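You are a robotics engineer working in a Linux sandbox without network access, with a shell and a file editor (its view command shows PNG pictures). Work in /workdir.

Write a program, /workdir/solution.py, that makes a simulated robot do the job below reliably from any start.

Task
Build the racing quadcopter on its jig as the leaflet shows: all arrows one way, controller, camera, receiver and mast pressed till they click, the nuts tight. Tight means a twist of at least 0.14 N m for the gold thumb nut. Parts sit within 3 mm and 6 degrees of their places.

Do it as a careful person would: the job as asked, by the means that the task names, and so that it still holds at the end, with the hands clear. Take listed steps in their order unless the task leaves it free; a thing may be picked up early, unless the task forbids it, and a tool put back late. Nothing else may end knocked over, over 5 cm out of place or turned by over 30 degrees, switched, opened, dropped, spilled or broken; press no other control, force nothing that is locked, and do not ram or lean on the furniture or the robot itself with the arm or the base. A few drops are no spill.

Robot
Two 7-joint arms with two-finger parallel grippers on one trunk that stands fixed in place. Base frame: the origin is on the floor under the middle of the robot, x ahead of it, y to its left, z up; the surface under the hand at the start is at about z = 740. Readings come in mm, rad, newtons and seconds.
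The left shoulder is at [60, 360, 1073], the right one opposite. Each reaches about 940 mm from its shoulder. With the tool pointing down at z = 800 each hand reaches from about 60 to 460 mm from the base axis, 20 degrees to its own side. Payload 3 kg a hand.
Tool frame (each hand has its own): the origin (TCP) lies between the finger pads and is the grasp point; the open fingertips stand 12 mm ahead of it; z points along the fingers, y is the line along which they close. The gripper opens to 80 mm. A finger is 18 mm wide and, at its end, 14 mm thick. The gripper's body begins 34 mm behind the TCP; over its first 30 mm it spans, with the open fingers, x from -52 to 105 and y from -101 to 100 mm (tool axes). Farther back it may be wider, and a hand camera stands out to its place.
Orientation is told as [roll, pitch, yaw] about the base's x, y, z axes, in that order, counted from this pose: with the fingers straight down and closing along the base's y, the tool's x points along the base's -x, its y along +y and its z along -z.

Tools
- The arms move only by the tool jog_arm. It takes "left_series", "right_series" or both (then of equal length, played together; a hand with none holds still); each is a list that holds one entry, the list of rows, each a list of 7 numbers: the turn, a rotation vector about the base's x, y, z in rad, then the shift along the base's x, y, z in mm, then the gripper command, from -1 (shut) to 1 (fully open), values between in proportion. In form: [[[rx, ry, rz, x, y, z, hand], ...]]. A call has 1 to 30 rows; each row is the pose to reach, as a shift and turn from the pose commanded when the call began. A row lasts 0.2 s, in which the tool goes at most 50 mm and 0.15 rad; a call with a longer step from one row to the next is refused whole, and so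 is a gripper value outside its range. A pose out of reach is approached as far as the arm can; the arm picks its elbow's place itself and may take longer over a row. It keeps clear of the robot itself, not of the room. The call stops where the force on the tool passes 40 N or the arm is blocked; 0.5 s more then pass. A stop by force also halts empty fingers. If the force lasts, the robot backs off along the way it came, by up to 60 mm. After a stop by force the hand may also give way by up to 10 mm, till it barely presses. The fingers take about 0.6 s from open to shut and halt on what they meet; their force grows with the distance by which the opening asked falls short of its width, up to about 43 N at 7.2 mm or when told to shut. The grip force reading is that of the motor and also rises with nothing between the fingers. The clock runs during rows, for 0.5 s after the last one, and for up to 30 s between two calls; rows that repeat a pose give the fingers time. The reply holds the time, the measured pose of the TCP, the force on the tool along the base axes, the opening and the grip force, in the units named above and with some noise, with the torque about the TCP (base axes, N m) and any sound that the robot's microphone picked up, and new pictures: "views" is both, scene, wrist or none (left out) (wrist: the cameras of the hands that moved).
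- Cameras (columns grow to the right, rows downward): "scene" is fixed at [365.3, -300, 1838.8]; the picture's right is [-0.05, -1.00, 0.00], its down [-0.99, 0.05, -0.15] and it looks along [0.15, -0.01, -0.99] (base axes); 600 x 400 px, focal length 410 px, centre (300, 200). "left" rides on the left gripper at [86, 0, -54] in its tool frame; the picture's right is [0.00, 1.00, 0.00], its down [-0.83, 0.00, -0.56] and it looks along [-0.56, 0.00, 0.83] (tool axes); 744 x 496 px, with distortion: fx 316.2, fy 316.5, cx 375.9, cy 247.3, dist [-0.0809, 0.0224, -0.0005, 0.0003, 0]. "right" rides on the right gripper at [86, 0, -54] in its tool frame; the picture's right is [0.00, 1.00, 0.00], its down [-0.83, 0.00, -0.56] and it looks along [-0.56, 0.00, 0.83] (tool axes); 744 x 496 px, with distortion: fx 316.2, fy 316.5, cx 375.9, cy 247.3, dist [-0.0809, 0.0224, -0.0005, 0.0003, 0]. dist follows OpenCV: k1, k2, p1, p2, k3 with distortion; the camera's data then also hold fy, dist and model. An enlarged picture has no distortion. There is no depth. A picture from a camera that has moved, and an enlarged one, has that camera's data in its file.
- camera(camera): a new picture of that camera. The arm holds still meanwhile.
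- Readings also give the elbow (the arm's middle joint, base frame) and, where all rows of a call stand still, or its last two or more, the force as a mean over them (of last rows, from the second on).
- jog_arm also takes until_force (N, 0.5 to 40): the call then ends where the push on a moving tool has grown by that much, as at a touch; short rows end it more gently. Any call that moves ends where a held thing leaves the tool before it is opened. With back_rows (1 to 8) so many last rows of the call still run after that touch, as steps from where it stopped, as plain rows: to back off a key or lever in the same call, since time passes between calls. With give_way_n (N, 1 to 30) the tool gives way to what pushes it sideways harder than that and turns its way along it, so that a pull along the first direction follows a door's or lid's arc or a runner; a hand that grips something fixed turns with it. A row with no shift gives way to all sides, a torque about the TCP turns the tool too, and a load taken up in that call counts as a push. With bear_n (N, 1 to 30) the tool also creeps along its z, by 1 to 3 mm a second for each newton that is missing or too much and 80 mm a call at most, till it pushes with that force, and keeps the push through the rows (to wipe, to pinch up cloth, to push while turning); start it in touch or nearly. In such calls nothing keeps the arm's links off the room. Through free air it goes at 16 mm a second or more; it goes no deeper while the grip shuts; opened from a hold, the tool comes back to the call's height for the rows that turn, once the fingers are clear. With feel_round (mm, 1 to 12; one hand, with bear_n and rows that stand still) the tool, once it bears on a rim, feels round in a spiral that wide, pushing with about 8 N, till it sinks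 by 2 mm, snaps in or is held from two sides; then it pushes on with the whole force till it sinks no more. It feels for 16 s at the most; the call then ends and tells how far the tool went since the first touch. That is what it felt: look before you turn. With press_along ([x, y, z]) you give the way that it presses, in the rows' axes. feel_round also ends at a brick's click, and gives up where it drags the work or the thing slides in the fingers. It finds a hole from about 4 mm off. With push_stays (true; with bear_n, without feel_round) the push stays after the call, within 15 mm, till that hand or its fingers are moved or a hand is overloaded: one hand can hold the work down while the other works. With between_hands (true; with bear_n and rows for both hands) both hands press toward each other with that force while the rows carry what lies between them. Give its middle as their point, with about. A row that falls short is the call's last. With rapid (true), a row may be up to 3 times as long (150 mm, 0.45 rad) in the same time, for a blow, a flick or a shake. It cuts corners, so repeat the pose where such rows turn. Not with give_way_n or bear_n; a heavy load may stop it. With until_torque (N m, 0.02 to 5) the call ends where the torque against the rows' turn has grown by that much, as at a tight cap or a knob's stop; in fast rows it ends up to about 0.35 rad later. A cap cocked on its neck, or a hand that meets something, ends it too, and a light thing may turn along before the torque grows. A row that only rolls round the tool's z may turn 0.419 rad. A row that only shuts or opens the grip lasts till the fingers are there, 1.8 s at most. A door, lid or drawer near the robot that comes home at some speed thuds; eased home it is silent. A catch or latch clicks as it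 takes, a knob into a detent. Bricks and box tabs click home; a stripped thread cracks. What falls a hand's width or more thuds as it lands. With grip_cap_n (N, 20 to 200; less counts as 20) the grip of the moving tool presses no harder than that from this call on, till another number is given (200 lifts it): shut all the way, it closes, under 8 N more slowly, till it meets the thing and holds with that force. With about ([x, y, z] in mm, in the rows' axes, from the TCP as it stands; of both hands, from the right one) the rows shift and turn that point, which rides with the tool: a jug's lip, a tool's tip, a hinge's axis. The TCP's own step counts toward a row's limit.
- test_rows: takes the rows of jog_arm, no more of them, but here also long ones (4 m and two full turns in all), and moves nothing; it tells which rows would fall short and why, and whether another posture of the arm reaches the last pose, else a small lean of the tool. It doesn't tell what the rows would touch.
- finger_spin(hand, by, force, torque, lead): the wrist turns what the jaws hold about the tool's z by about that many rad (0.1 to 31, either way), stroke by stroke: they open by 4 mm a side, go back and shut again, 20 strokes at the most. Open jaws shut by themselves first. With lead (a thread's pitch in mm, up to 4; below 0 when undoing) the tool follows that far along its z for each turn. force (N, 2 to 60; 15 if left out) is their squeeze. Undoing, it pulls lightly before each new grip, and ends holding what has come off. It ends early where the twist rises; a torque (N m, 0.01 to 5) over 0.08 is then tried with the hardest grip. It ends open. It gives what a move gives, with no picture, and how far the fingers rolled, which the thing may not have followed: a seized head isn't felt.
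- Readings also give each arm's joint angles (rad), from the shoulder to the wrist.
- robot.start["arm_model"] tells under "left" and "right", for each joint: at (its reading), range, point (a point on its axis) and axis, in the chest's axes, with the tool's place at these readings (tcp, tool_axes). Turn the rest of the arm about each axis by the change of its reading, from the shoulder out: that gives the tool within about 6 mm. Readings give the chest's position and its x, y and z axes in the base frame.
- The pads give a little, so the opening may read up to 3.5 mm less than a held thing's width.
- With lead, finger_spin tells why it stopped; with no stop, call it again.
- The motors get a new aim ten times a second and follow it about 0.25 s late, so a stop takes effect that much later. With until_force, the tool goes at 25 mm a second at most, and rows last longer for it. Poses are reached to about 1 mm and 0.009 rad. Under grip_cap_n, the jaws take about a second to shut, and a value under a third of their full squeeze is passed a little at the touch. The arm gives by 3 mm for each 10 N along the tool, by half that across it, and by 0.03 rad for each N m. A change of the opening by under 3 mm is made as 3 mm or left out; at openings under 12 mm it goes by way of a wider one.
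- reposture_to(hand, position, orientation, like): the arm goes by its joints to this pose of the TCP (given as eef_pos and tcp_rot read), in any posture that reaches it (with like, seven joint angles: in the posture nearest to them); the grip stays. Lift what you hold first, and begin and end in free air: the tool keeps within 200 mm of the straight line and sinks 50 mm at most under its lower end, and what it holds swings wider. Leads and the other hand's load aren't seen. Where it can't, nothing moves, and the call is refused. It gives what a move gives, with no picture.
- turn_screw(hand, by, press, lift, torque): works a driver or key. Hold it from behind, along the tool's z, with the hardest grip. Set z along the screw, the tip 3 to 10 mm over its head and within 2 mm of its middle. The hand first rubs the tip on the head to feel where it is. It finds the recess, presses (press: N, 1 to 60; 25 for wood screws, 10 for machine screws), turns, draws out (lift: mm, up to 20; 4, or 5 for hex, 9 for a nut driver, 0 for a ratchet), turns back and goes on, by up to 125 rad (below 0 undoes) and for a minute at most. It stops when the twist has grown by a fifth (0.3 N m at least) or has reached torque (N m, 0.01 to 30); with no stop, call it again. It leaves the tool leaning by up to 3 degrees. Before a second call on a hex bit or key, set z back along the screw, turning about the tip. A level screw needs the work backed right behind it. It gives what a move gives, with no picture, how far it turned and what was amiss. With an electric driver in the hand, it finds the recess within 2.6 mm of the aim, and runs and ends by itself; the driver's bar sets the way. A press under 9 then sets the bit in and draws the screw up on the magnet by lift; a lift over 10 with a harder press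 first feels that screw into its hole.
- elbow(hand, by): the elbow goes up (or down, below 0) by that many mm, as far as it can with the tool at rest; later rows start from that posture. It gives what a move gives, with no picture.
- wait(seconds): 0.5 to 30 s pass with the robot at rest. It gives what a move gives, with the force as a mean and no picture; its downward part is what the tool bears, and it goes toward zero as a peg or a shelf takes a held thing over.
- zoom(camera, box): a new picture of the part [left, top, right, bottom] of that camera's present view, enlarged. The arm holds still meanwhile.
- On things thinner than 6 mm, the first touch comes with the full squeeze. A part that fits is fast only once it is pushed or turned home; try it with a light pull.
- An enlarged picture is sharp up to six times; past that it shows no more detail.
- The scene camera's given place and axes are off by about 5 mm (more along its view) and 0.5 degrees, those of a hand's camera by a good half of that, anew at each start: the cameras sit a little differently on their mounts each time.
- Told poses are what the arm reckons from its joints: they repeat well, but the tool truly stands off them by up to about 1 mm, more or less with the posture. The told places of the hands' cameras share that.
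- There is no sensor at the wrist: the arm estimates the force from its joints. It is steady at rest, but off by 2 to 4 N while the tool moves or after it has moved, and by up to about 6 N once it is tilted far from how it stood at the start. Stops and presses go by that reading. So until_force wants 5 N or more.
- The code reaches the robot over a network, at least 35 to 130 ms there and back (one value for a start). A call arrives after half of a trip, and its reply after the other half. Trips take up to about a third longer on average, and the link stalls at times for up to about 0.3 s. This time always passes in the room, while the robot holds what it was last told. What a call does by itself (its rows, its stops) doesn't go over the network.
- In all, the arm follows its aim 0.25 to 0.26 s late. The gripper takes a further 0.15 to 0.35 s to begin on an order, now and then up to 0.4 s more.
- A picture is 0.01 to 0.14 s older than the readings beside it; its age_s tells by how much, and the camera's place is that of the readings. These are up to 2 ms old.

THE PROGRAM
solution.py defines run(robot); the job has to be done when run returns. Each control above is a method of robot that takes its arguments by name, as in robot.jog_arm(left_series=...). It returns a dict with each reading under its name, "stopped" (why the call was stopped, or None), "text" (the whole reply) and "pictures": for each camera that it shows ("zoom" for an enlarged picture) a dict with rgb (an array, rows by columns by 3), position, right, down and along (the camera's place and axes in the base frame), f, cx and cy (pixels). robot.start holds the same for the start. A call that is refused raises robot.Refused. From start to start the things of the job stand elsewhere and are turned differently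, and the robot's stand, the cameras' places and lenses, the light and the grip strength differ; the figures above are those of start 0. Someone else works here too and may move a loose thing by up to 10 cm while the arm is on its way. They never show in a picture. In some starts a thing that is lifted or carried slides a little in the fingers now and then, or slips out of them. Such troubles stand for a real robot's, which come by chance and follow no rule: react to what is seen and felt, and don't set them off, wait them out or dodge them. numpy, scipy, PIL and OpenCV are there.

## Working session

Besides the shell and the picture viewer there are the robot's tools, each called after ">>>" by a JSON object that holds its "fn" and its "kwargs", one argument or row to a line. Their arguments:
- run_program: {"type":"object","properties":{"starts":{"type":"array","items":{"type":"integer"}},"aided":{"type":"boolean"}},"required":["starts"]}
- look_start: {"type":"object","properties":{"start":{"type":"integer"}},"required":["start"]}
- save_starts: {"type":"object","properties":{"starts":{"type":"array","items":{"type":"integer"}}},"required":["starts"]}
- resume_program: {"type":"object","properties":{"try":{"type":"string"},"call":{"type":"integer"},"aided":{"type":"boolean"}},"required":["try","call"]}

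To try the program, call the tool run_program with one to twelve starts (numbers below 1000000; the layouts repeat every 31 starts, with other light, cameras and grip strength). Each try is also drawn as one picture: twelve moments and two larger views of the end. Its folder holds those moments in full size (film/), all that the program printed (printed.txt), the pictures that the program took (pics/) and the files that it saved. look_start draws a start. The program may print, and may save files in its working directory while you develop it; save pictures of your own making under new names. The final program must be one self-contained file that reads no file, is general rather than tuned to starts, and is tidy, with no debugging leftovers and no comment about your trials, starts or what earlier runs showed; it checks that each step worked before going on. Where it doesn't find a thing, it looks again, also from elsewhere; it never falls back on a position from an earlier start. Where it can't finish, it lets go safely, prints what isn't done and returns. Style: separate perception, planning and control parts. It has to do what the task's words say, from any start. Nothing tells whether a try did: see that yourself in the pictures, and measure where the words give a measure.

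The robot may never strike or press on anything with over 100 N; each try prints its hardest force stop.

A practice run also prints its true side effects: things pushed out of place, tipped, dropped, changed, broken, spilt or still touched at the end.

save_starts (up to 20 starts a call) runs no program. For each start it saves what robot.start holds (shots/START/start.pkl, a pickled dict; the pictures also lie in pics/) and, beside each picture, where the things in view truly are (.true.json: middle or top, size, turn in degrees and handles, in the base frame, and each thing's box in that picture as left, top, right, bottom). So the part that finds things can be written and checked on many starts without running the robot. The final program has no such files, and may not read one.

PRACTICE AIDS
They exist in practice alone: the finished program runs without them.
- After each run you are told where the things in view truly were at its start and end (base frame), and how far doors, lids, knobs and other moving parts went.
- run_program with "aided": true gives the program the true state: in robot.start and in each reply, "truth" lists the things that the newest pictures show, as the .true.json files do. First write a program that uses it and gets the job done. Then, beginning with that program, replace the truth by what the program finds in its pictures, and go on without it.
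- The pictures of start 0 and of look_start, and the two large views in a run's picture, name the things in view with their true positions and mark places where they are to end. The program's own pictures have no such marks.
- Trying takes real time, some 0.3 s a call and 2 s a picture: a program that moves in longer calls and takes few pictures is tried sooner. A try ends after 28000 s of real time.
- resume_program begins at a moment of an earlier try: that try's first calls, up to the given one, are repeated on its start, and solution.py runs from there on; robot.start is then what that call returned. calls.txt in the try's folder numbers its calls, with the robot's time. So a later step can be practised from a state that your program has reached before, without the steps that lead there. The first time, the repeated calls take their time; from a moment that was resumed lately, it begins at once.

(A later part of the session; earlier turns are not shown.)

```bash
cd /workdir && cat src/i_*.py src/j_*.py
```

```text
# =====================================================================================
# Planning, part 3: grasps, ways to let go, and strokes that draw a far part nearer
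# =====================================================================================

Grasp = namedtuple("Grasp", "pose opening pinch firm roomy cost")
Release = namedtuple("Release", "turns cost pose rest")
Stroke = namedtuple("Stroke", "start pull cost")
LEANS = np.array([0, 15, -15, 28, -26, -34, 40, 49, 55]) * DEG  # about the closing line; above zero the camera goes up
LEAN_AT_RELEASE = {"standoff": 9 * DEG, "mast": 9 * DEG, "nut": 15 * DEG, "camera": 20 * DEG, "receiver": 20 * DEG,
                   "controller": 30 * DEG, "power board": 30 * DEG}
HOES = ("orange arm", "white arm")
STROKE_TURNS, STROKE_SLOPES = range(-45, 46, 5), np.array([38, 32, 26, 21, 17]) * DEG
EASY_STRETCH = 688.0


def strain(stretch):
    return max(0.0, stretch - EASY_STRETCH) / 10


def tool_frame(across, ahead):
    pose = np.eye(4)
    ahead = unit(ahead - (ahead @ across) * across)
    pose[:3, :3] = np.c_[cross(across, ahead), across, ahead]
    return pose


def pinch_poses(pose, pinch):
    """Each way to set the fingers at this pinch of a part: the tool's pose, its lean, whether it is square on, and
    the slope of the line between the two faces."""
    point, upright = apply(pose, pinch.point), pose[2, 2] > 0.85
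    lines = np.outer((1, -1), unit(np.array(pinch.axis, float))) if pinch.axis else at_height(circle(0, 0, 1, 24), 0)
    for across in lines @ pose[:3, :3].T:
        if abs(across[2]) > (0.45 if pinch.axis or upright else 0.14):
            continue
        if upright:
            yield shift(*point) @ tool_frame(across, -pose[:3, 2]) @ shift(z=pinch.sink - 12), 0.0, True, across[2]
        for closing in [unit(across * [1, 1, 0])] * int(abs(across[2]) < 0.27) + [across] * int(abs(across[2]) > 0.14):
            for lean in LEANS[int(pose[2, 2] > 0.9995):]:
                inset = shift(4.5 * np.clip(lean / 0.5, -1, 1), 0, pinch.sink * (1 - 0.3 * abs(lean)) - 12)
                yield shift(*point) @ tool_frame(closing, -UP) @ turn(y=lean) @ inset, lean, False, across[2]


def skew_pinches(thing):
    """Pinches along every level line through a small part that is not round from above."""
    if thing.shape.radius > 45 or thing.kind in ROUND and abs(thing.pose[2, 2]) > 0.7:
        return []
    middle = np.r_[thing.shape.solids[0].middle[:2], thing.shape.middle[2]]
    points, pinches = part_points(thing.kind) - middle, []
    for line in at_height(circle(0, 0, 1, 24)[:12], 0):
        along, aside = np.array([line, cross(UP, line)]) @ thing.pose[:3, :3]
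        extent = points[np.abs(points @ aside) < 11] @ along
        point = middle + along * (extent.max() + extent.min()) / 2
        pinches.append(Pinch(tuple(point), tuple(along), np.ptp(extent), 5, 0.8, 2.5, True))
    return pinches


def grasps(world, thing, things, pinches):
    """The grasps at these pinches of a part at which the hand touches none of these things, cheapest first."""
    found, spare = [], 0 if "plate" in thing.kind else 1
    for pinch in pinches:
        options = list(pinch_poses(thing.pose, pinch))
        if not options:
            continue
        poses = np.array([option[0] for option in options])
        slants = np.array([option[3] for option in options]) - poses[:, 2, 1]
        limit = (apply(thing.pose, pinch.point)[2] - placed(poses, PAD[PAD[:, 1] == 0])[..., 2].min(1)
                 - np.abs(slants) * pinch.width / 2 - pinch.least + 1e-6)
        misses = world.misses[thing.kind, pinch.axis, pinch.width]
        shut = np.maximum(finger_rise(world, poses, pinch.width, things) + spare, palm_rise(world, poses, things + [thing]))
        todo = np.flatnonzero(shut < limit)
        for play, price in ((13, 0.0), (7.5, 0.5)):
            opening = min(pinch.width + play, FULLY_OPEN)
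            if not len(todo):
                break
            rise = np.maximum(shut[todo], finger_rise(world, poses[todo], opening, things + [thing]) + spare).clip(0)
            fits = rise < limit[todo]
            chosen, rise, todo = todo[fits], rise[fits], todo[~fits]
            if not len(chosen):
                continue
            final = poses[chosen].copy()
            final[:, 2, 3] += rise
            palm = placed(final, PALM_POINTS[::3])
            roomy = palm_rise(world, final, things, ROOMY) < 0
            price = price + 0.5 * (finger_rise(world, final, opening, things, WIDE) > 1) + 0.5 * ~roomy
            price = price + 1.5 * ((world.clutter_at(palm) > palm[..., 2]).sum(1) > 2)
            for pose, index, room, extra in zip(final, chosen, roomy, price + rise / 8 + 1.5 * misses):
                _, lean, square, _ = options[index]
                firm = square and pinch.cost < 1 and misses < 2
                found.append(Grasp(pose, opening, pinch, firm, room, pinch.cost + abs(lean) * 1.5 + extra))
    return sorted(found, key=lambda grasp: grasp.cost)


def load_of(thing, tool, pinch):
    """The load as the fingers leave it when they shut at that pinch: square between their pads."""
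    hold = inverse(tool) @ thing.pose
    point = apply(hold, pinch.point)
    if pinch.axis:
        line = hold[:3, :3] @ unit(np.array(pinch.axis, float))
        spin = cross(line * np.sign(line[1]), ACROSS) * ([0, 0, 1] if "plate" in thing.kind else 1)
    else:
        spin = cross(hold[:3, 2], hold[:3, 2] * [1, 0, 1])
    hold = shift(*point * [1, 0, 1]) @ turn(*spin) @ shift(*-point) @ hold
    if thing.kind == "standoff" and hold[2, 2] > 0:  # its two ends are alike
        hold = hold @ shift(z=30) @ turn(x=np.pi)
    return Load(thing, hold, pinch)


def seat_options(world, seat, load):
    """The ways to bring a part to its seat, as (cost, tool pose, opening at which to let go), cheapest first."""
    spins = np.linspace(0, 2 * np.pi, 24, endpoint=False) if seat.kind in ROUND else [0]
    poses = np.array([world.jig.pose @ seat.pose @ turn(z=spin) @ inverse(load.hold) for spin in spins])
    things, width = world.fixed() + world.to_come(seat), load.pinch.width
    shut, options = hand_rise(world, poses, width, things), {}
    for play, price in ((5, 1.0), (8, 0.4), (13, 0.0)):
        opening = min(width + play, FULLY_OPEN)
        rise = np.maximum(shut, finger_rise(world, poses, opening, things))
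        price = price + 0.5 * (finger_rise(world, poses, opening, things, WIDE) > 0.5)
        options.update({k: (price[k], poses[k], opening) for k in np.flatnonzero(rise < 0.6)})
    return sorted(options.values(), key=lambda option: option[0])


@functools.cache
def turns_to_upright(kind):
    """For each rest of a part, how many times it has to be set down anew until it stands upright."""
    ups = [rest[2, :3] for rest in rests(kind)]
    lines = [unit(np.array(pinch.axis or ALONG, float)) for pinch in PINCHES[kind]]
    counts = [0] + [4] * (len(ups) - 1)
    for _, (a, b) in itertools.product(range(3), itertools.permutations(range(len(ups)), 2)):
        if ups[a] @ ups[b] > -0.3 and any(abs(line @ ups[a]) < 0.3 and abs(line @ ups[b]) < 0.3 for line in lines):
            counts[a] = min(counts[a], counts[b] + 1)
    return counts


def opening_for(load):
    return min(load.pinch.width + 9, FULLY_OPEN)


def releases(level, load):
    """The ways to set the load down at the origin of a bare table, best first. A skew load keeps its side down."""
    kind, found = load.thing.kind, []
    hand = np.vstack([finger_points(opening_for(load))[::2], PALM_POINTS[::3]])
    margins = np.where(hand[:, 2] < -33, 3.0, 0.2)
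    for number, rest in enumerate(rests(kind)):
        if kind in ROUND and number:
            down = inverse(load.hold)[:2, 2]
            rest = rest @ turn(z=np.arctan2(-rest[2, 1], -rest[2, 0]) - np.arctan2(down[1], down[0]))
        tool = rest @ inverse(load.hold)
        if abs(tool[2, 1]) > 0.45 or load.pinch.skew and number != rest_of(kind, load.thing.pose):
            continue
        for lean in np.arange(0, LEAN_AT_RELEASE.get(kind, 6 * DEG) + 1e-6, 3 * DEG):
            pose = turn(*tool[:3, 1] * lean * np.sign(cross(tool[:3, 2], -UP) @ tool[:3, 1])) @ rest
            pose = raised(pose, -lowest(load.thing.shape, pose))
            drop = max(0.0, (margins - apply(pose @ inverse(load.hold), hand)[:, 2]).max())
            if drop < (2.5 if load.thing.shape.radius < 50 else 7) and (pose @ inverse(load.hold))[2, 2] < -0.35:
                found.append(Release(turns_to_upright(kind)[number], 4 * lean + drop / 3, raised(pose, level + drop), raised(rest, level)))
                break
    return sorted(found, key=lambda release: release[:2])


def free_spots(world, thing, shoulders, avoid):
    """Places on the bare table, within easy reach from these shoulders, that have room for a part; best first."""
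    jig, pitch = world.jig.middle, 5.0
    places = np.stack(np.mgrid[jig[0] - 340:jig[0] + 150:pitch, jig[1] - 420:jig[1] + 520:pitch], -1)
    taken = world.heights(places, WIDE, world.others(thing)) > world.level + 1
    taken |= world.clutter_at(places) > world.level + 1
    taken |= (np.abs(places - jig[:2]) < np.abs(world.jig.high - jig)[:2] + 15).all(-1)
    room = distance_transform_edt(np.pad(~taken, 1))[1:-1, 1:-1] * pitch
    reach = np.array([norm(places - shoulder[:2]) for shoulder in shoulders])
    cost = (-np.minimum(room - 0.8 * thing.shape.radius, 40) / 12 + np.maximum(reach.max(0) - 660, 0) / 30 + np.maximum(420 - reach.min(0), 0) / 30
            + norm(places - thing.middle[:2]) / 600 + norm(places - jig[:2]) / 400)
    for out, distance in world.walls:
        cost += np.maximum(130 - distance + places @ out[:2], 0) / 30
    for other in avoid:
        cost += np.maximum(150 + thing.shape.radius / 2 - norm(places - other.middle[:2]), 0) / 15
    cost[(room < min(thing.shape.radius, 34) + 4) | (reach.max(0) > 780)] = np.inf
    spots = []
    while len(spots) < 16 and np.isfinite(cost.min()):
        spots.append(places[np.unravel_index(cost.argmin(), cost.shape)])
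        cost[norm(places - spots[-1]) < 35] = np.inf
    return spots


def drags(world, thing):
    """The ways to set the shut fingertips on a part that is hemmed in, and to slide it into the open; best first."""
    things, points, pulls = world.others(thing), apply(thing.pose, part_points(thing.kind)), []
    for way in at_height(circle(0, 0, 1, 24), 0):
        path = points + np.arange(0, 61, 6)[:, None, None] * way
        blocked, crowded = ((world.heights(path, margin, things) > points[:, 2] + 2).mean(1) for margin in (0, 2 * ROOMY))
        last = np.cumprod(blocked < blocked[0] + 0.01).sum() - 1
        pulls += [(crowded[last] + blocked[last] + 0.1 * way[0] - last / 50, 6 * last * way)] * int(last > 2)
    spot = apply(thing.pose, thing.shape.solids[0].middle)
    tools = np.array([flat(*spot, heading) @ TOOL_DOWN @ turn(y=lean) @ shift(z=-12)
                      for lean in LEANS[:7] for heading in np.arange(-6, 6) * np.pi / 6])
    tools[:, 2, 3] += finger_rise(world, tools, 0, [thing], 0)
    for cost, pull in sorted(pulls, key=lambda entry: entry[0])[:8]:
        rises = [hand_rise(world, shift(*share * pull) @ tools, 0, things) for share in np.linspace(0, 1, 7)]
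        yield from (Stroke(tool, pull, cost) for tool in tools[np.max(rises, axis=0) < -1])


def is_hoe(load):
    """Whether a motor arm is held by its motor so that its bar slopes away from the hand."""
    bar = -load.hold[:3, 0]
    return load.thing.kind in HOES and bar[2] > 0.4 and abs(bar[1]) < 0.55 and inverse(load.hold)[0, 3] > 80


@functools.cache
def hoe_loads():
    """The best ways of holding a motor arm to draw things with."""
    hoe = Thing(HOES[0], np.eye(4), 0.0)
    poses = [pose for pose, lean, _, _ in pinch_poses(hoe.pose, MOTOR_PINCH) if round(lean / DEG) in (-34, 49, 55)]
    return list(filter(is_hoe, (load_of(hoe, pose, MOTOR_PINCH) for pose in poses)))


def hoe_poses(target, bearing):
    """Poses of a motor arm whose end dips behind a part, for a pull about that way, as (cost, pose, its turn from there)."""
    points, tip = apply(target.pose, part_points(target.kind)), SHAPES[HOES[0]].corners[:, 0].min()
    aims = [apply(target.pose, pinch.point) for pinch in PINCHES[target.kind] if pinch.cost < 1]
    offsets = (0, 9, -9) if 25 < target.shape.radius < 50 else (0,)
    for aim, aside, offset in itertools.product(aims[:3 if target.shape.radius > 50 else 1], STROKE_TURNS, offsets):
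        frame = flat(*aim[:2], target.low[2], bearing + aside * DEG) @ shift(y=offset)
        band = apply(inverse(frame), points)
        band = band[np.abs(band[:, 1]) < 9]
        top = band[:, 2].max()
        for slope, height in itertools.product(STROKE_SLOPES, {max(top - dip, min(2.5, top / 2)) for dip in (4, 9, 50)}):
            behind = (band[:, 0] - np.maximum(band[:, 2] + 2 - height, 0) / np.tan(slope)).min() - 2.5
            cost = abs(aside) / 40 + abs(offset) / 18 - 3 * slope + 8 / max(top - height, 3)
            yield cost, frame @ shift(behind, 0, height) @ turn(y=-slope) @ shift(-tip), aside


def strokes(world, load, target, arm, things):
    """The ways to lower the bar's end behind a far part and to draw that toward the arm's shoulder, cheapest first."""
    bearing, points = np.arctan2(*(arm.shoulder - target.middle)[1::-1]), apply(target.pose, part_points(target.kind))
    bar, distances, pulls, options = apply(load.hold, part_points(load.thing.kind)), np.arange(8, 121, 8), {}, []
    for aside in STROKE_TURNS:
        way = turn(z=bearing + aside * DEG)[:3, 0]
        free = world.heights(points[:, :2] + distances[:, None, None] * way[:2], WIDE, things).max(1) < target.low[2] + 1
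        pulls[aside] = way * (distances[np.cumprod(free) > 0].max(initial=6) - 6)
    for cost, pose, aside in hoe_poses(target, bearing):
        start = pose @ inverse(load.hold)
        stretch = arm.stretch(start)
        for veer in {0, np.clip(aside, -20, 20)} if stretch < WRIST_REACH else ():
            pull = pulls[aside - veer]
            options += [Stroke(start, pull, cost + strain(stretch) + abs(veer) / 30 - norm(pull) / 40)] * int(norm(pull) > 35)

    def clear(tools):
        return (hand_rise(world, tools, load.pinch.width, things, WIDE) < -2) & (world.rise(placed(tools, bar), WIDE, things) < -1)

    options.sort(key=lambda stroke: stroke.cost)
    for batch in (options[first:first + 40] for first in range(0, len(options), 40)):
        for start, pull, cost in itertools.compress(batch, clear(np.array([stroke.start for stroke in batch]))):
            pull = pull * np.cumprod(clear(np.array([shift(*pull * k / 11) @ start for k in range(1, 12)]))).sum() / 11
            if norm(pull) > 35 and hand_rise(world, start[None], load.pinch.width, [target], WIDE)[0] < -2:
                yield Stroke(start, pull, cost)
# =====================================================================================
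# Planning, part 4: what to do next with a part.
# A goal is what the part is wanted for: a seat to fill, or a far part to draw nearer with it.
# =====================================================================================

Move = namedtuple("Move", "side grasp direct")  # direct: in this grasp the part can serve its goal at once


def turn_between(start, end):
    return norm(step_between(start, end)[3:])


class Tactics:
    def __init__(self, world, planners):
        self.world, self.planners, self.verdicts = world, planners, {}

    def nearest_side(self, thing):
        return min(self.planners, key=lambda side: norm(thing.middle - self.planners[side].arm.shoulder))

    def side_for(self, goal):
        return self.nearest_side(goal) if isinstance(goal, Thing) else "right"

    def last_seat(self, thing):
        return self.world.open_seats(thing.kind)[-1]

    def strain(self, side, pose):
        return strain(self.planners[side].arm.stretch(pose))

    def easy(self, side, grasp):
        return grasp.roomy and self.strain(side, grasp.pose) == 0

    def can_take(self, side, grasp):
        """Whether the arm gets to the grasp, to the place above it, and to the place from which it looks at it."""
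        planner = self.planners[side]
        if not planner.reaches(grasp.pose):
            return False
        poses = planner.viewpoint(grasp.pose), planner.hover(grasp.pose, FULLY_OPEN, None)
        return poses[0] is not None and planner.reaches(*poses, grasp.pose)

    def all_grasps(self, thing, things):
        """Pairs of side and grasp that are not plainly too far; the skew ones come last."""
        for pinches in (PINCHES[thing.kind], skew_pinches(thing)):
            for grasp, side in itertools.product(grasps(self.world, thing, things, pinches), ("right", "left")):
                if self.planners[side].arm.stretch(grasp.pose) < WRIST_REACH:
                    yield side, grasp

    def seat_poses(self, seat, load, start):
        """The (tool pose, opening to let go) pairs with which the right hand can seat the load, best first."""
        options = seat_options(self.world, seat, load)
        options.sort(key=lambda option: option[0] + 0.1 * turn_between(start, option[1]) + 0.15 * abs(heading_of(option[1])))
        return ((pose, opening) for _, pose, opening in options if self.planners["right"].reaches(pose))

    def strokes(self, target, load, things):
        """The strokes on a far part that the nearer arm can make with this load, best first."""
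        planner = self.planners[self.nearest_side(target)]
        for start, pull, cost in itertools.islice(strokes(self.world, load, target, planner.arm, things), 40):
            if planner.reaches(start, raised(start, 40)):
                pulls = (pull, pull * min(1, 45 / norm(pull)))
                yield from itertools.islice(
                    (Stroke(start, pull, cost) for pull in pulls if planner.reaches(start, shift(*pull) @ start)), 1)

    def drag(self, thing):
        """The side and the stroke with which the fingertips can slide a part into the open, or None."""
        for stroke, side in itertools.product(drags(self.world, thing), ("right", "left")):
            planner, start = self.planners[side], stroke.start
            if self.strain(side, start) == 0 and planner.reaches(
                    planner.hover(start, FULLY_OPEN, None), start, shift(*stroke.pull) @ start):
                return side, stroke
        return None

    def least_stroke_cost(self, target):
        """What the best stroke on a far part would cost, however the motor arm had to be held for it."""
        case = "stroke", len(self.world.fixed()), *np.round(np.ravel([thing.middle for thing in [target] + self.world.loose()
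                                                                     if thing.kind not in HOES]) / 4)
        if case not in self.verdicts:
            things = self.world.others(target, *self.world.loose(*HOES))
            firsts = [next(self.strokes(target, load, things), None) for load in hoe_loads()]
            self.verdicts[case] = min((stroke.cost for stroke in firsts if stroke), default=np.inf)
        return self.verdicts[case]

    def serves(self, thing, grasp, goal):
        load = load_of(thing, grasp.pose, grasp.pinch)
        if isinstance(goal, Thing):
            stroke = is_hoe(load) and next(self.strokes(goal, load, self.world.others(thing, goal)), None)
            return stroke and stroke.cost < self.least_stroke_cost(goal) + 1.5
        return grasp.firm and any(self.seat_poses(goal, load, grasp.pose))

    def first_release(self, thing, grasp):
        load = load_of(thing, grasp.pose, grasp.pinch)
        return next(iter(releases(self.world.level, load)), None)

    def promising(self, thing, goal, things):
        """Whether a part that lay there could next be used for the goal, or at least be turned toward upright."""
        side, turns = self.side_for(goal), turns_to_upright(thing.kind)[rest_of(thing.kind, thing.pose)]
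        for grasp in grasps(self.world, thing, things, PINCHES[thing.kind]):
            if self.easy(side, grasp):
                release = turns and self.first_release(thing, grasp)
                useful = release and release.turns < turns if turns else self.serves(thing, grasp, goal)
                if useful and self.can_take(side, grasp):
                    return True
        return False

    def set_downs(self, side, load, start, goal, avoid=(), picky=True):
        """Tool poses at which to let go of the load, each with the part's pose then; if picky, one nearer to its goal."""
        world, thing, planner = self.world, load.thing, self.planners[side]
        things = world.others(thing)
        later = things + ([] if isinstance(goal, Thing) else world.to_come(goal))
        spots = free_spots(world, thing, [planner.arm.shoulder, self.planners[self.side_for(goal)].arm.shoulder], avoid)
        for release, spot in itertools.product(releases(world.level, load)[:2], spots):
            ahead = heading_of(start) - heading_of(release.pose @ inverse(load.hold))
            frames = np.array([flat(*spot, 0, ahead + k * np.pi / 6) for k in sorted(range(-6, 6), key=abs)])
            tools, points = frames @ release.pose @ inverse(load.hold), placed(frames @ release.rest, part_points(thing.kind))
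            free = world.heights(points[..., :2], ROOMY, things).max(1) < world.level + 1
            free &= (world.clutter_at(points) > world.level + 1).mean(1) < 0.1
            free &= hand_rise(world, tools, opening_for(load), things, WIDE) < 0.6
            usable = ((tool, frame @ release.rest) for frame, tool in zip(frames[free], tools[free])
                      if self.strain(side, tool) == 0 and planner.reaches(tool, raised(tool, 80))
                      and (not picky or self.promising(Thing(thing.kind, frame @ release.rest, 2.0), goal, later)))
            yield from itertools.islice(usable, 2)

    def ways_to_be_rid_of(self, side, load, start, goal, avoid):
        """Set-downs that bring the load nearer to its goal, then any others, and last the place that it came from."""
        for picky in (True, False):
            yield from itertools.islice(self.set_downs(side, load, start, goal, avoid, picky), 4)
        tool = load.thing.pose @ inverse(load.hold)
        rise = max(0.0, hand_rise(self.world, tool[None], load.pinch.width, self.world.others(load.thing))[0])
        if rise < 6:
            yield raised(tool, rise), load.thing.pose

    def direct_moves(self, thing, goal, start):
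        side, options = self.side_for(goal), grasps(self.world, thing, self.world.others(thing), PINCHES[thing.kind])
        for grasp in sorted(options, key=lambda grasp: self.effort(side, grasp, start)):
            if self.strain(side, grasp.pose) < 3 and self.serves(thing, grasp, goal) and self.can_take(side, grasp):
                yield Move(side, grasp, True)

    def effort(self, side, grasp, start):
        return (grasp.cost + 0.25 * turn_between(start, grasp.pose) + 0.1 * abs(heading_of(grasp.pose))
                + self.strain(side, grasp.pose) + 0.3 * (side == "left"))

    def moves(self, thing, goal, at_once, starts):
        """The ways to take a part with the hands that stand at these starts, best first."""
        if at_once and self.side_for(goal) in starts:
            yield from self.direct_moves(thing, goal, starts[self.side_for(goal)])
        ranked = []
        for side, grasp in self.all_grasps(thing, self.world.others(thing)):
            release = side in starts and self.first_release(thing, grasp)
            if release:
                ranked.append((10 * release.turns + release.cost + self.effort(side, grasp, starts[side]), side, grasp))
        reachable = (entry for entry in sorted(ranked, key=lambda entry: entry[0]) if self.can_take(*entry[1:]))
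        for _, side, grasp in itertools.islice(reachable, 12):
            load = load_of(thing, grasp.pose, grasp.pinch)
            if any(self.set_downs(side, load, grasp.pose, goal)):
                yield Move(side, grasp, False)

    def awkward(self, thing):
        """Whether a part would be hard to take, if it stayed where it is until its turn."""
        place = thing.kind, *np.round(thing.middle / 4)
        if place not in self.verdicts:
            later = self.world.fixed() + self.world.to_come(self.last_seat(thing))
            self.verdicts[place] = not any(self.easy(side, grasp) and self.can_take(side, grasp)
                                           for side, grasp in self.all_grasps(thing, later))
        return self.verdicts[place]

    def fewest_in_the_way(self, thing, ways):
        """The loose parts that block that one of the ways which has the fewest; a way is a test for one part."""
        near = [other for other in self.world.loose() if other is not thing and norm(other.middle - thing.middle) < 330]
        return min(([other for other in near if blocks(other)] for blocks in itertools.islice(ways, 25)), key=len, default=None)

    def pinch_blockers(self, thing):
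        """The loose parts that keep the hands from a part; None if no hand would reach it even without them."""
        return self.fewest_in_the_way(thing, (
            lambda other, grasp=grasp: hand_rise(self.world, grasp.pose[None], grasp.opening, [other])[0] > 0.05
            for side, grasp in self.all_grasps(thing, self.world.fixed())
            if self.planners[side].reaches(grasp.pose)))

    def stroke_blockers(self, target):
        """The loose parts that are in the way of drawing a far part nearer; None if it cannot be done anyhow."""
        def blocks(other, stroke, load):
            shares = np.linspace(0, min(1, 70 / norm(stroke.pull)), 8)[:, None, None]
            hand = np.vstack([apply(load.hold, part_points(load.thing.kind)), finger_points(load.pinch.width), PALM_POINTS])
            points = np.vstack([apply(target.pose, part_points(target.kind)) + UP, apply(stroke.start, hand)])
            points = points + shares * stroke.pull
            return (other.heights(points, WIDE + 2) > points[..., 2] - 3).any()

        options = [(stroke, load) for load in hoe_loads()
                   for stroke in itertools.islice(self.strokes(target, load, self.world.fixed()), 3)]
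        options.sort(key=lambda option: option[0].cost)
        return self.fewest_in_the_way(target, (functools.partial(blocks, stroke=stroke, load=load) for stroke, load in options))
```

```bash
cd /workdir && cat src/k_*.py src/l_*.py
```

```text
# =====================================================================================
# Control, part 1: an arm with its gripper and camera
# =====================================================================================

GRIP_CAP = 60.0  # above the full squeeze; it only makes the fingers shut more gently


def camera_pose(picture):
    pose = shift(*picture["position"])
    axes = np.array([picture["right"], picture["down"], picture["along"]]).T
    pose[:3, :3] = Rotation.from_matrix(axes).as_matrix()
    return pose


class Dropped(Exception):
    """The part has left the fingers."""


class Hand:
    """Moves count from the measured pose, so that each one also makes up for what the one before fell short."""

    def __init__(self, robot, side):
        self.robot, self.side, self.arm = robot, side, Arm(robot.start, side)
        self.opening, self.load, self.least_width, self.sounds = FULLY_OPEN, None, 0.0, ""
        self.read(robot.start)
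        picture = robot.start["pictures"][side]
        self.mount = inverse(self.pose) @ camera_pose(picture)
        self.lens, self.neutral = View(picture, np.eye(4)), table_colour([picture["rgb"]])

    def read(self, reply):
        def reading(name):
            return np.array(reply[f"{self.side}_{name}"], float)

        self.pose = np.eye(4)
        self.pose[:3, :3] = Rotation.from_euler("xyz", reading("tcp_rot")).as_matrix() @ TOOL_DOWN[:3, :3]
        self.pose[:3, 3] = reading("eef_pos")
        self.joints, self.width, self.force = reading("joint angles"), float(reading("width")), reading("force")
        self.stopped, self.sounds = reply["stopped"], self.sounds + str(reply.get("heard") or "")
        log.reply(self, reply)  #dev
        if self.load and self.width < self.least_width:
            raise Dropped

    def use(self, tool, **arguments):
        self.read(getattr(self.robot, tool)(hand=self.side, **arguments))

    def jog(self, steps, **options):
        """One call with these steps (a shift, then a turn) from the present aim. Returns why it stopped, or None."""
        grip = float(np.clip(2 * self.opening / FULLY_OPEN - 1, -1, 1))
        rows = [[float(number) for number in (*step[3:], *step[:3], grip)] for step in steps]
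        log.call(self, rows, options)  #dev
        self.read(self.robot.jog_arm(**{f"{self.side}_series": [rows]}, **options))
        return self.stopped

    def follow(self, poses, **options):
        """Goes through the poses. Returns why it did not get to the last one, or None."""
        poses = list(poses)
        while poses:
            poses = subdivided(self.pose, poses[0]) + poses[1:]
            steps = [step_between(self.pose, pose) for pose in poses[:30]]
            steps = list(itertools.takewhile(lambda step: norm(step[3:]) < 2.9, steps))
            if self.jog(steps, **options):
                return self.stopped
            miss, poses = step_between(self.pose, poses[len(steps) - 1]), poses[len(steps):]
            if norm(miss[:3]) > 15 or norm(miss[3:]) > 0.12:
                return "the arm fell short"
        return None

    def swing(self, pose, joints):
        """Goes by the joints to a pose and posture. Returns why it stopped, or None.

        With a load it goes in stages, as the arm would choose another posture to keep that from tilting on a long way.
        """
        stages = 1 + int(np.abs(joints - self.joints).max() / 1.0) * bool(self.load)
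        way = np.linspace(self.joints, joints, stages + 1)[1:]
        return next(filter(None, map(self.reposture, [*self.arm.forward(way)[0][:-1], pose], way)), None)

    def reposture(self, pose, joints):
        orientation = Rotation.from_matrix((pose @ TOOL_DOWN)[:3, :3]).as_euler("xyz")
        try:
            log.call(self, [np.r_[pose[:3, 3], joints]], "swing")  #dev
            self.use("reposture_to", position=pose[:3, 3].tolist(), orientation=orientation.tolist(), like=joints.tolist())
        except self.robot.Refused:
            log.say("refused", self.side, self.pose[:3, 3].round(), pose[:3, 3].round())  #dev
            way = np.linspace(self.joints, joints, 3 + int(np.abs(joints - self.joints).max() / 0.06))
            return self.follow([*self.arm.forward(way[1:-1])[0], pose])
        return self.stopped or ("the arm fell short" if norm((pose - self.pose)[:3, 3]) > 15 else None)

    def go(self, pose, **options):
        return self.follow(leg(self.pose, pose), **options)

    def creep(self, pose, stride, **options):
        """Goes straight to the pose in rows of about that length."""
        step = step_between(self.pose, pose)
        count = int(np.clip(np.ceil(max(norm(step[:3]) / stride, norm(step[3:]) / 0.05)), 1, 30))
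        return self.jog([step * (k + 1) / count for k in range(count)], **options)

    def hold_still(self, rows=1):
        self.jog(np.zeros((rows, 6)))

    def touch(self, pose, stride, force, near):
        """Creeps toward the pose till the hand meets something, and returns whether it did.

        The force reading wanders, so a stop that is not near the height expected counts only if it comes twice.
        """
        for _ in range(4):
            height = self.pose[2, 3]
            if not self.creep(pose, stride, until_force=force):
                return False
            if self.pose[2, 3] < near or self.pose[2, 3] > height - 0.4:
                break
        return True

    def grip(self, opening):
        """Moves the fingers; a stop by force halts them, so the order is then given again."""
        self.opening = opening
        for _ in range(3):
            if not self.jog(np.zeros((1, 6)), grip_cap_n=GRIP_CAP):
                break

    def look(self, around=None):
        """A picture; enlarged to show these points, if any are given."""
        camera = self.pose @ self.mount
        if around is None:
            picture = self.robot.camera(camera=self.side)["pictures"][self.side]
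        else:
            pixels = np.clip(self.lens.pixels(apply(inverse(camera), around)), 0, self.lens.size)
            share = np.clip((np.ptp(pixels, axis=0) / self.lens.size).max(), 1 / 6, 0.999)
            half = share * self.lens.size / 2
            middle = np.clip((pixels.min(0) + pixels.max(0)) / 2, half, self.lens.size - half)
            edges = np.r_[middle - half, middle + half].tolist()
            picture = self.robot.zoom(camera=self.side, box=edges)["pictures"]["zoom"]
        view = View(picture, camera, [(hand_shape(round(self.width)), self.pose)], self.neutral)
        log.view(self, view, picture)  #dev
        return view
# =====================================================================================
# Control, part 2: moving the arms about, and looking for things
# =====================================================================================

STATIONS = {  # for each round of looking: the camera's place from the jig, how steeply it looks down, and its turn
    "right": [[(-220, -230, 80, 0), (30, -240, 65, 0), (10, 0, 65, 0), (-220, 30, 80, 0)],
              [(-280, -120, 88, 0), (-100, -240, 75, -35), (90, -230, 58, -20), (-90, 60, 75, 20)]],
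    "left": [[(-220, 390, 80, 0), (-110, 220, 68, 0), (10, 400, 65, 0)],
             [(-270, 280, 88, 0), (-100, 430, 75, -25), (70, 330, 58, 0)]]}


class Unfinished(Exception):
    """The job cannot go on."""


class OutOfReach(Unfinished):
    """There is no way to take a part, for now."""


class Rig:
    """The two arms. One works while the other one is parked, and an empty hand travels open."""

    def __init__(self, robot, world):
        self.hands = {side: Hand(robot, side) for side in PARKS}
        left, right = (hand.arm for hand in self.hands.values())
        self.planners = {"left": Planner(world, left, right), "right": Planner(world, right, left)}
        self.working = self.hands["left"]

    def lift_clear(self, hand, least=0.0):
        planner = self.planners[hand.side]
        heights = [planner.hover(hand.pose, width, hand.load, least)[2, 3] - hand.pose[2, 3]
                   for width in ([hand.width] if hand.load else [hand.width, (hand.width + FULLY_OPEN) / 2, FULLY_OPEN])]
        if max(heights) > 0.5:
            hand.go(raised(hand.pose, max(heights)))

    def travel(self, hand, *poses):
        """Takes the hand to the first pose, in free air, in a stance that suits the others. Returns whether it got there."""
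        if self.working not in (None, hand):
            self.park()
        self.working = hand
        self.lift_clear(hand)
        if not hand.load and hand.opening < FULLY_OPEN:
            hand.grip(FULLY_OPEN)
        stops = self.planners[hand.side].route(hand.pose, hand.joints, poses, hand.width, hand.load)
        stopped = stops and any(hand.swing(*stop) for stop in stops)
        if stopped or not stops:  #dev
            log.say("travel", hand.side, stopped and hand.stopped or stopped or "no route", hand.pose[:3, 3].round(), poses[0][:3, 3].round())  #dev
        if stopped:
            hand.hold_still(3)
        return bool(stops) and not stopped

    def park(self):
        hand = self.working
        for _ in range(3):
            if self.working is None or self.travel(hand, PARKS[hand.side]):
                self.working = None
                return
            hand.go(raised(hand.pose, 40))
        raise Unfinished(f"the {hand.side} arm finds no way back")


class Scout:
    """Takes pictures, and keeps the world up to date with them."""

    def __init__(self, rig, world):
        self.rig, self.world = rig, world

    def look_from(self, hand, place, elevation, yaw=0.0, leeway=180):
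        """A picture from that place of the camera, or from so much nearer; None if the hand cannot get there."""
        planner, back = self.rig.planners[hand.side], unit((hand.arm.shoulder - place) * [1, 1, 0])
        pose = turn(z=yaw) @ turn(y=elevation + np.arcsin((TOOL_DOWN @ hand.mount)[2, 2])) @ TOOL_DOWN
        for distance in range(0, leeway + 1, 20):
            pose[:3, 3] = place + distance * back - pose[:3, :3] @ hand.mount[:3, 3]
            if hand.arm.stretch(pose) < EASY_STRETCH and planner.reaches(pose):
                if planner.headroom([pose], FULLY_OPEN, None)[0] < 0 and self.rig.travel(hand, pose):
                    hand.hold_still()
                    return hand.look()
        return None

    def look_at(self, place, count=2):
        """Up to so many pictures of a place on the table, from different sides."""
        views, bearings = [], []
        tall = [thing for thing in self.world.things
                if thing.high[2] > place[2] + 35 and norm((thing.middle - place)[:2]) > thing.shape.radius / 2]
        for hand in sorted(self.rig.hands.values(),
                           key=lambda hand: norm((place - hand.arm.shoulder)[:2]) - 150 * (hand is self.rig.working)):
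            ahead = np.arctan2(*(place - hand.arm.shoulder)[1::-1])
            for elevation, aside in itertools.product((68, 56, 44), (-20, 20, 0, -50, 50)):
                bearing = ahead + aside * DEG
                eye = place - apply(turn(z=bearing) @ turn(y=elevation * DEG), (250, 0, 0))
                hidden = any(thing.shape.hides(apply(inverse(thing.pose), [place + 15 * UP]), apply(inverse(thing.pose), eye), 8)[0]
                             for thing in tall)
                if len(views) < count and not hidden and all(abs(bearing - other) > 0.3 for other in bearings):
                    view = self.look_from(hand, eye, elevation * DEG, bearing, 0)
                    views, bearings = (views + [view], bearings + [bearing]) if view else (views, bearings)
            if views:
                break
        return views

    def tour(self, hand, number):
        """Pictures of the hand's side of the table, each with the tool's pose."""
        shots = []
        for x, y, elevation, yaw in STATIONS[hand.side][number]:
            view = self.look_from(hand, self.world.jig.middle + [x, y, 330], elevation * DEG, yaw * DEG)
            shots += [(hand.pose, view)] if view else []
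        return shots

    def find_jig(self):
        world, hand, views = self.world, self.rig.hands["right"], []
        ahead = hand.arm.shoulder * [1, 1, 0] + [440, 140, world.level + 340]
        world.jig = Thing("jig", shift(*ahead[:2] + [150, 0], world.level), 1.0)
        for y in (0, 170, -130):
            views += filter(None, [self.look_from(hand, ahead + [0, y, 0], 65 * DEG)])
            entry = find_wooden("jig", views, world.level, world.jig.middle)
            log("jig", entry.pose[:3, 3], entry.score)  #dev
            if entry.score > 0.55:
                world.jig.put(entry.pose, 1.0)
                return world.things.append(world.jig)
        raise Unfinished("the jig is not to be seen")

    def survey(self):
        """Finds the jig, sets the cameras right by it and by the fingers, and then finds everything else."""
        world, hands, shots, finger_views = self.world, list(self.rig.hands.values()), [], []
        self.find_jig()
        for number, hand in enumerate(hands):
            own = self.tour(hand, 0)
            finger_views.append(mount_from_fingers(hand.look(apply(hand.pose, FINGERS.corners * 1.1)), hand.pose))
            hand.mount, hand.neutral = finger_views[-1].camera, table_colour([view.rgb for _, view in own])
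            shots += [(number, tool, view) for tool, view in own]
        views = [view for _, _, view in shots]

        def remount():
            for number, tool, view in shots:
                view.camera, view.neutral, view.mask = tool @ hands[number].mount, hands[number].neutral, None

        remount()
        pose = find_wooden("jig", views, world.level, world.jig.middle).pose
        (hands[0].mount, hands[1].mount), pose = calibrate([hand.mount for hand in hands], finger_views, shots, pose)
        world.jig.put(flat(*pose[:3, 3], yaw_of(pose)), 0.3)
        world.level = pose[2, 3]
        remount()
        find_everything(world, views)
        log("missing", KIT - Counter(thing.kind for thing in world.things), [(t.kind, t.middle.round()) for t in world.things if t.kind not in KIT], world.walls)  #dev
        for kind in self.missing_kinds():
            self.follow_hints(kind, 1)
        if self.missing_kinds():
            self.look_around(1)
        log.dump(world)  #dev

    def missing_kinds(self):
        return [kind for kind in SEARCH_ORDER if self.world.missing(kind)]

    def look_around(self, number):
        hands = sorted(self.rig.hands.values(), key=lambda hand: hand is not self.rig.working)
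        self.take_stock([view for hand in hands for _, view in self.tour(hand, number)])

    def follow_hints(self, kind, wanted):
        """Takes a closer look at doubtful finds of a kind, as long as so many of it are missing."""
        for _ in range(3):
            hint = max((hint for hint in self.world.hints if hint.kind == kind), key=lambda hint: hint.score, default=None)
            if hint and self.world.missing(kind) >= wanted:
                self.take_stock(self.look_at(apply(hint.pose, SHAPES[kind].middle)))
                self.world.hints = [other for other in self.world.hints if norm(other.pose[:3, 3] - hint.pose[:3, 3]) > 40]

    def search(self, kind, near=None):
        """Looks for a part until one more of its kind is known: round the place given, at doubtful finds, all over."""
        missing = self.world.missing(kind)
        if near is not None:
            top = self.world.heights(near[None, :2], ROOMY, [thing for thing in self.world.fixed() if thing.kind != "leaflet"])
            self.take_stock(self.look_at(np.r_[near[:2], min(top[0], self.world.level + 70)], 3))
        for number in (1, 0):
            self.follow_hints(kind, missing)
            if self.world.missing(kind) >= missing:
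                self.look_around(number)
        self.follow_hints(kind, missing)

    def take_stock(self, views):
        """Forgets the parts that are no longer where they were, and looks for all that are missing."""
        gone = [thing for thing in self.world.loose() if missed_in(views, thing, self.world)]
        self.world.things = self.world.others(*gone)
        log("stock", "gone", [thing.kind for thing in gone], "missing", self.missing_kinds())  #dev
        find_parts(self.world, views, self.missing_kinds(), tumbled=True)

    def find_again(self, thing, near):
        log("find again", thing.kind, near.round())  #dev
        self.world.things = self.world.others(thing)
        self.search(thing.kind, near)

    def review(self, thing):
        """Finds a part afresh from several sides; what was known of it stands if that neither shows nor rules it out."""
        world, missing, views = self.world, self.world.missing(thing.kind), self.look_at(thing.middle, 3)
        ruled_out = missed_in(views, thing, world)
        world.things.remove(thing)
        find_parts(world, views, [thing.kind], tumbled=True)
        log("review", thing.kind, ruled_out, world.missing(thing.kind) > missing)  #dev
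        if world.missing(thing.kind) > missing and not ruled_out:
            world.things.append(Thing(thing.kind, thing.pose, SECOND_LOOK))

    def inspect(self, hand, thing):
        """Measures a part, and those beside it, from close by. Returns whether it is still there."""
        hand.hold_still()
        view = hand.look(np.vstack([thing.middle + box(-38, 38, -38, 38, 0, 0), apply(thing.pose, thing.shape.corners * 1.15)]))
        pose, score = close_fit(self.world, thing, view)
        log("inspect", thing.kind, round(score, 2), step_between(thing.pose, pose) * [1, 1, 1, 57, 57, 57])  #dev
        if score < SURE:
            return False
        thing.put(pose, 0.4)
        for other in self.world.loose():
            if other.doubt > 1 and norm(other.middle - thing.middle) < 60 + other.shape.radius:
                if view.sees(apply(other.pose, other.shape.points)).mean() > 0.7:
                    pose, score = close_fit(self.world, other, view)
                    if score > SURE + 0.1:
                        other.put(pose, 0.8)
        return True

    def measure_load(self, hand, view=None):
        """Measures how the part lies in the fingers, and returns whether that is much as it was thought to be.

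        A part that cannot be made out counts as held askew.
        """
        load = hand.load
        if load.pinch.skew:
            return True
        view = view or hand.look(apply(hand.pose @ load.hold, load.thing.shape.corners * 1.3))
        measured, score = held_fit(view, hand.pose, load)
        hand.load = measured if score > 0.4 else load._replace(pinch=load.pinch._replace(skew=True))
        points = part_points(load.thing.kind)
        return norm(apply(hand.load.hold, points) - apply(load.hold, points)).max() < 3 + load.thing.shape.radius / 25

    def finds_seated(self, hand, seat):
        """Whether a part shows on its seat, from where the hand is or else from farther off."""
        home = self.world.jig.pose @ seat.pose
        hand.hold_still()
        view = hand.look(apply(home, np.vstack([SHAPES[seat.kind].corners * 1.15, box(-35, 35, -35, 35, 0, 0)])))
        return is_seated(self.world, seat, view) or any(
            is_seated(self.world, seat, view) for view in self.look_at(apply(home, SHAPES[seat.kind].middle)))
```

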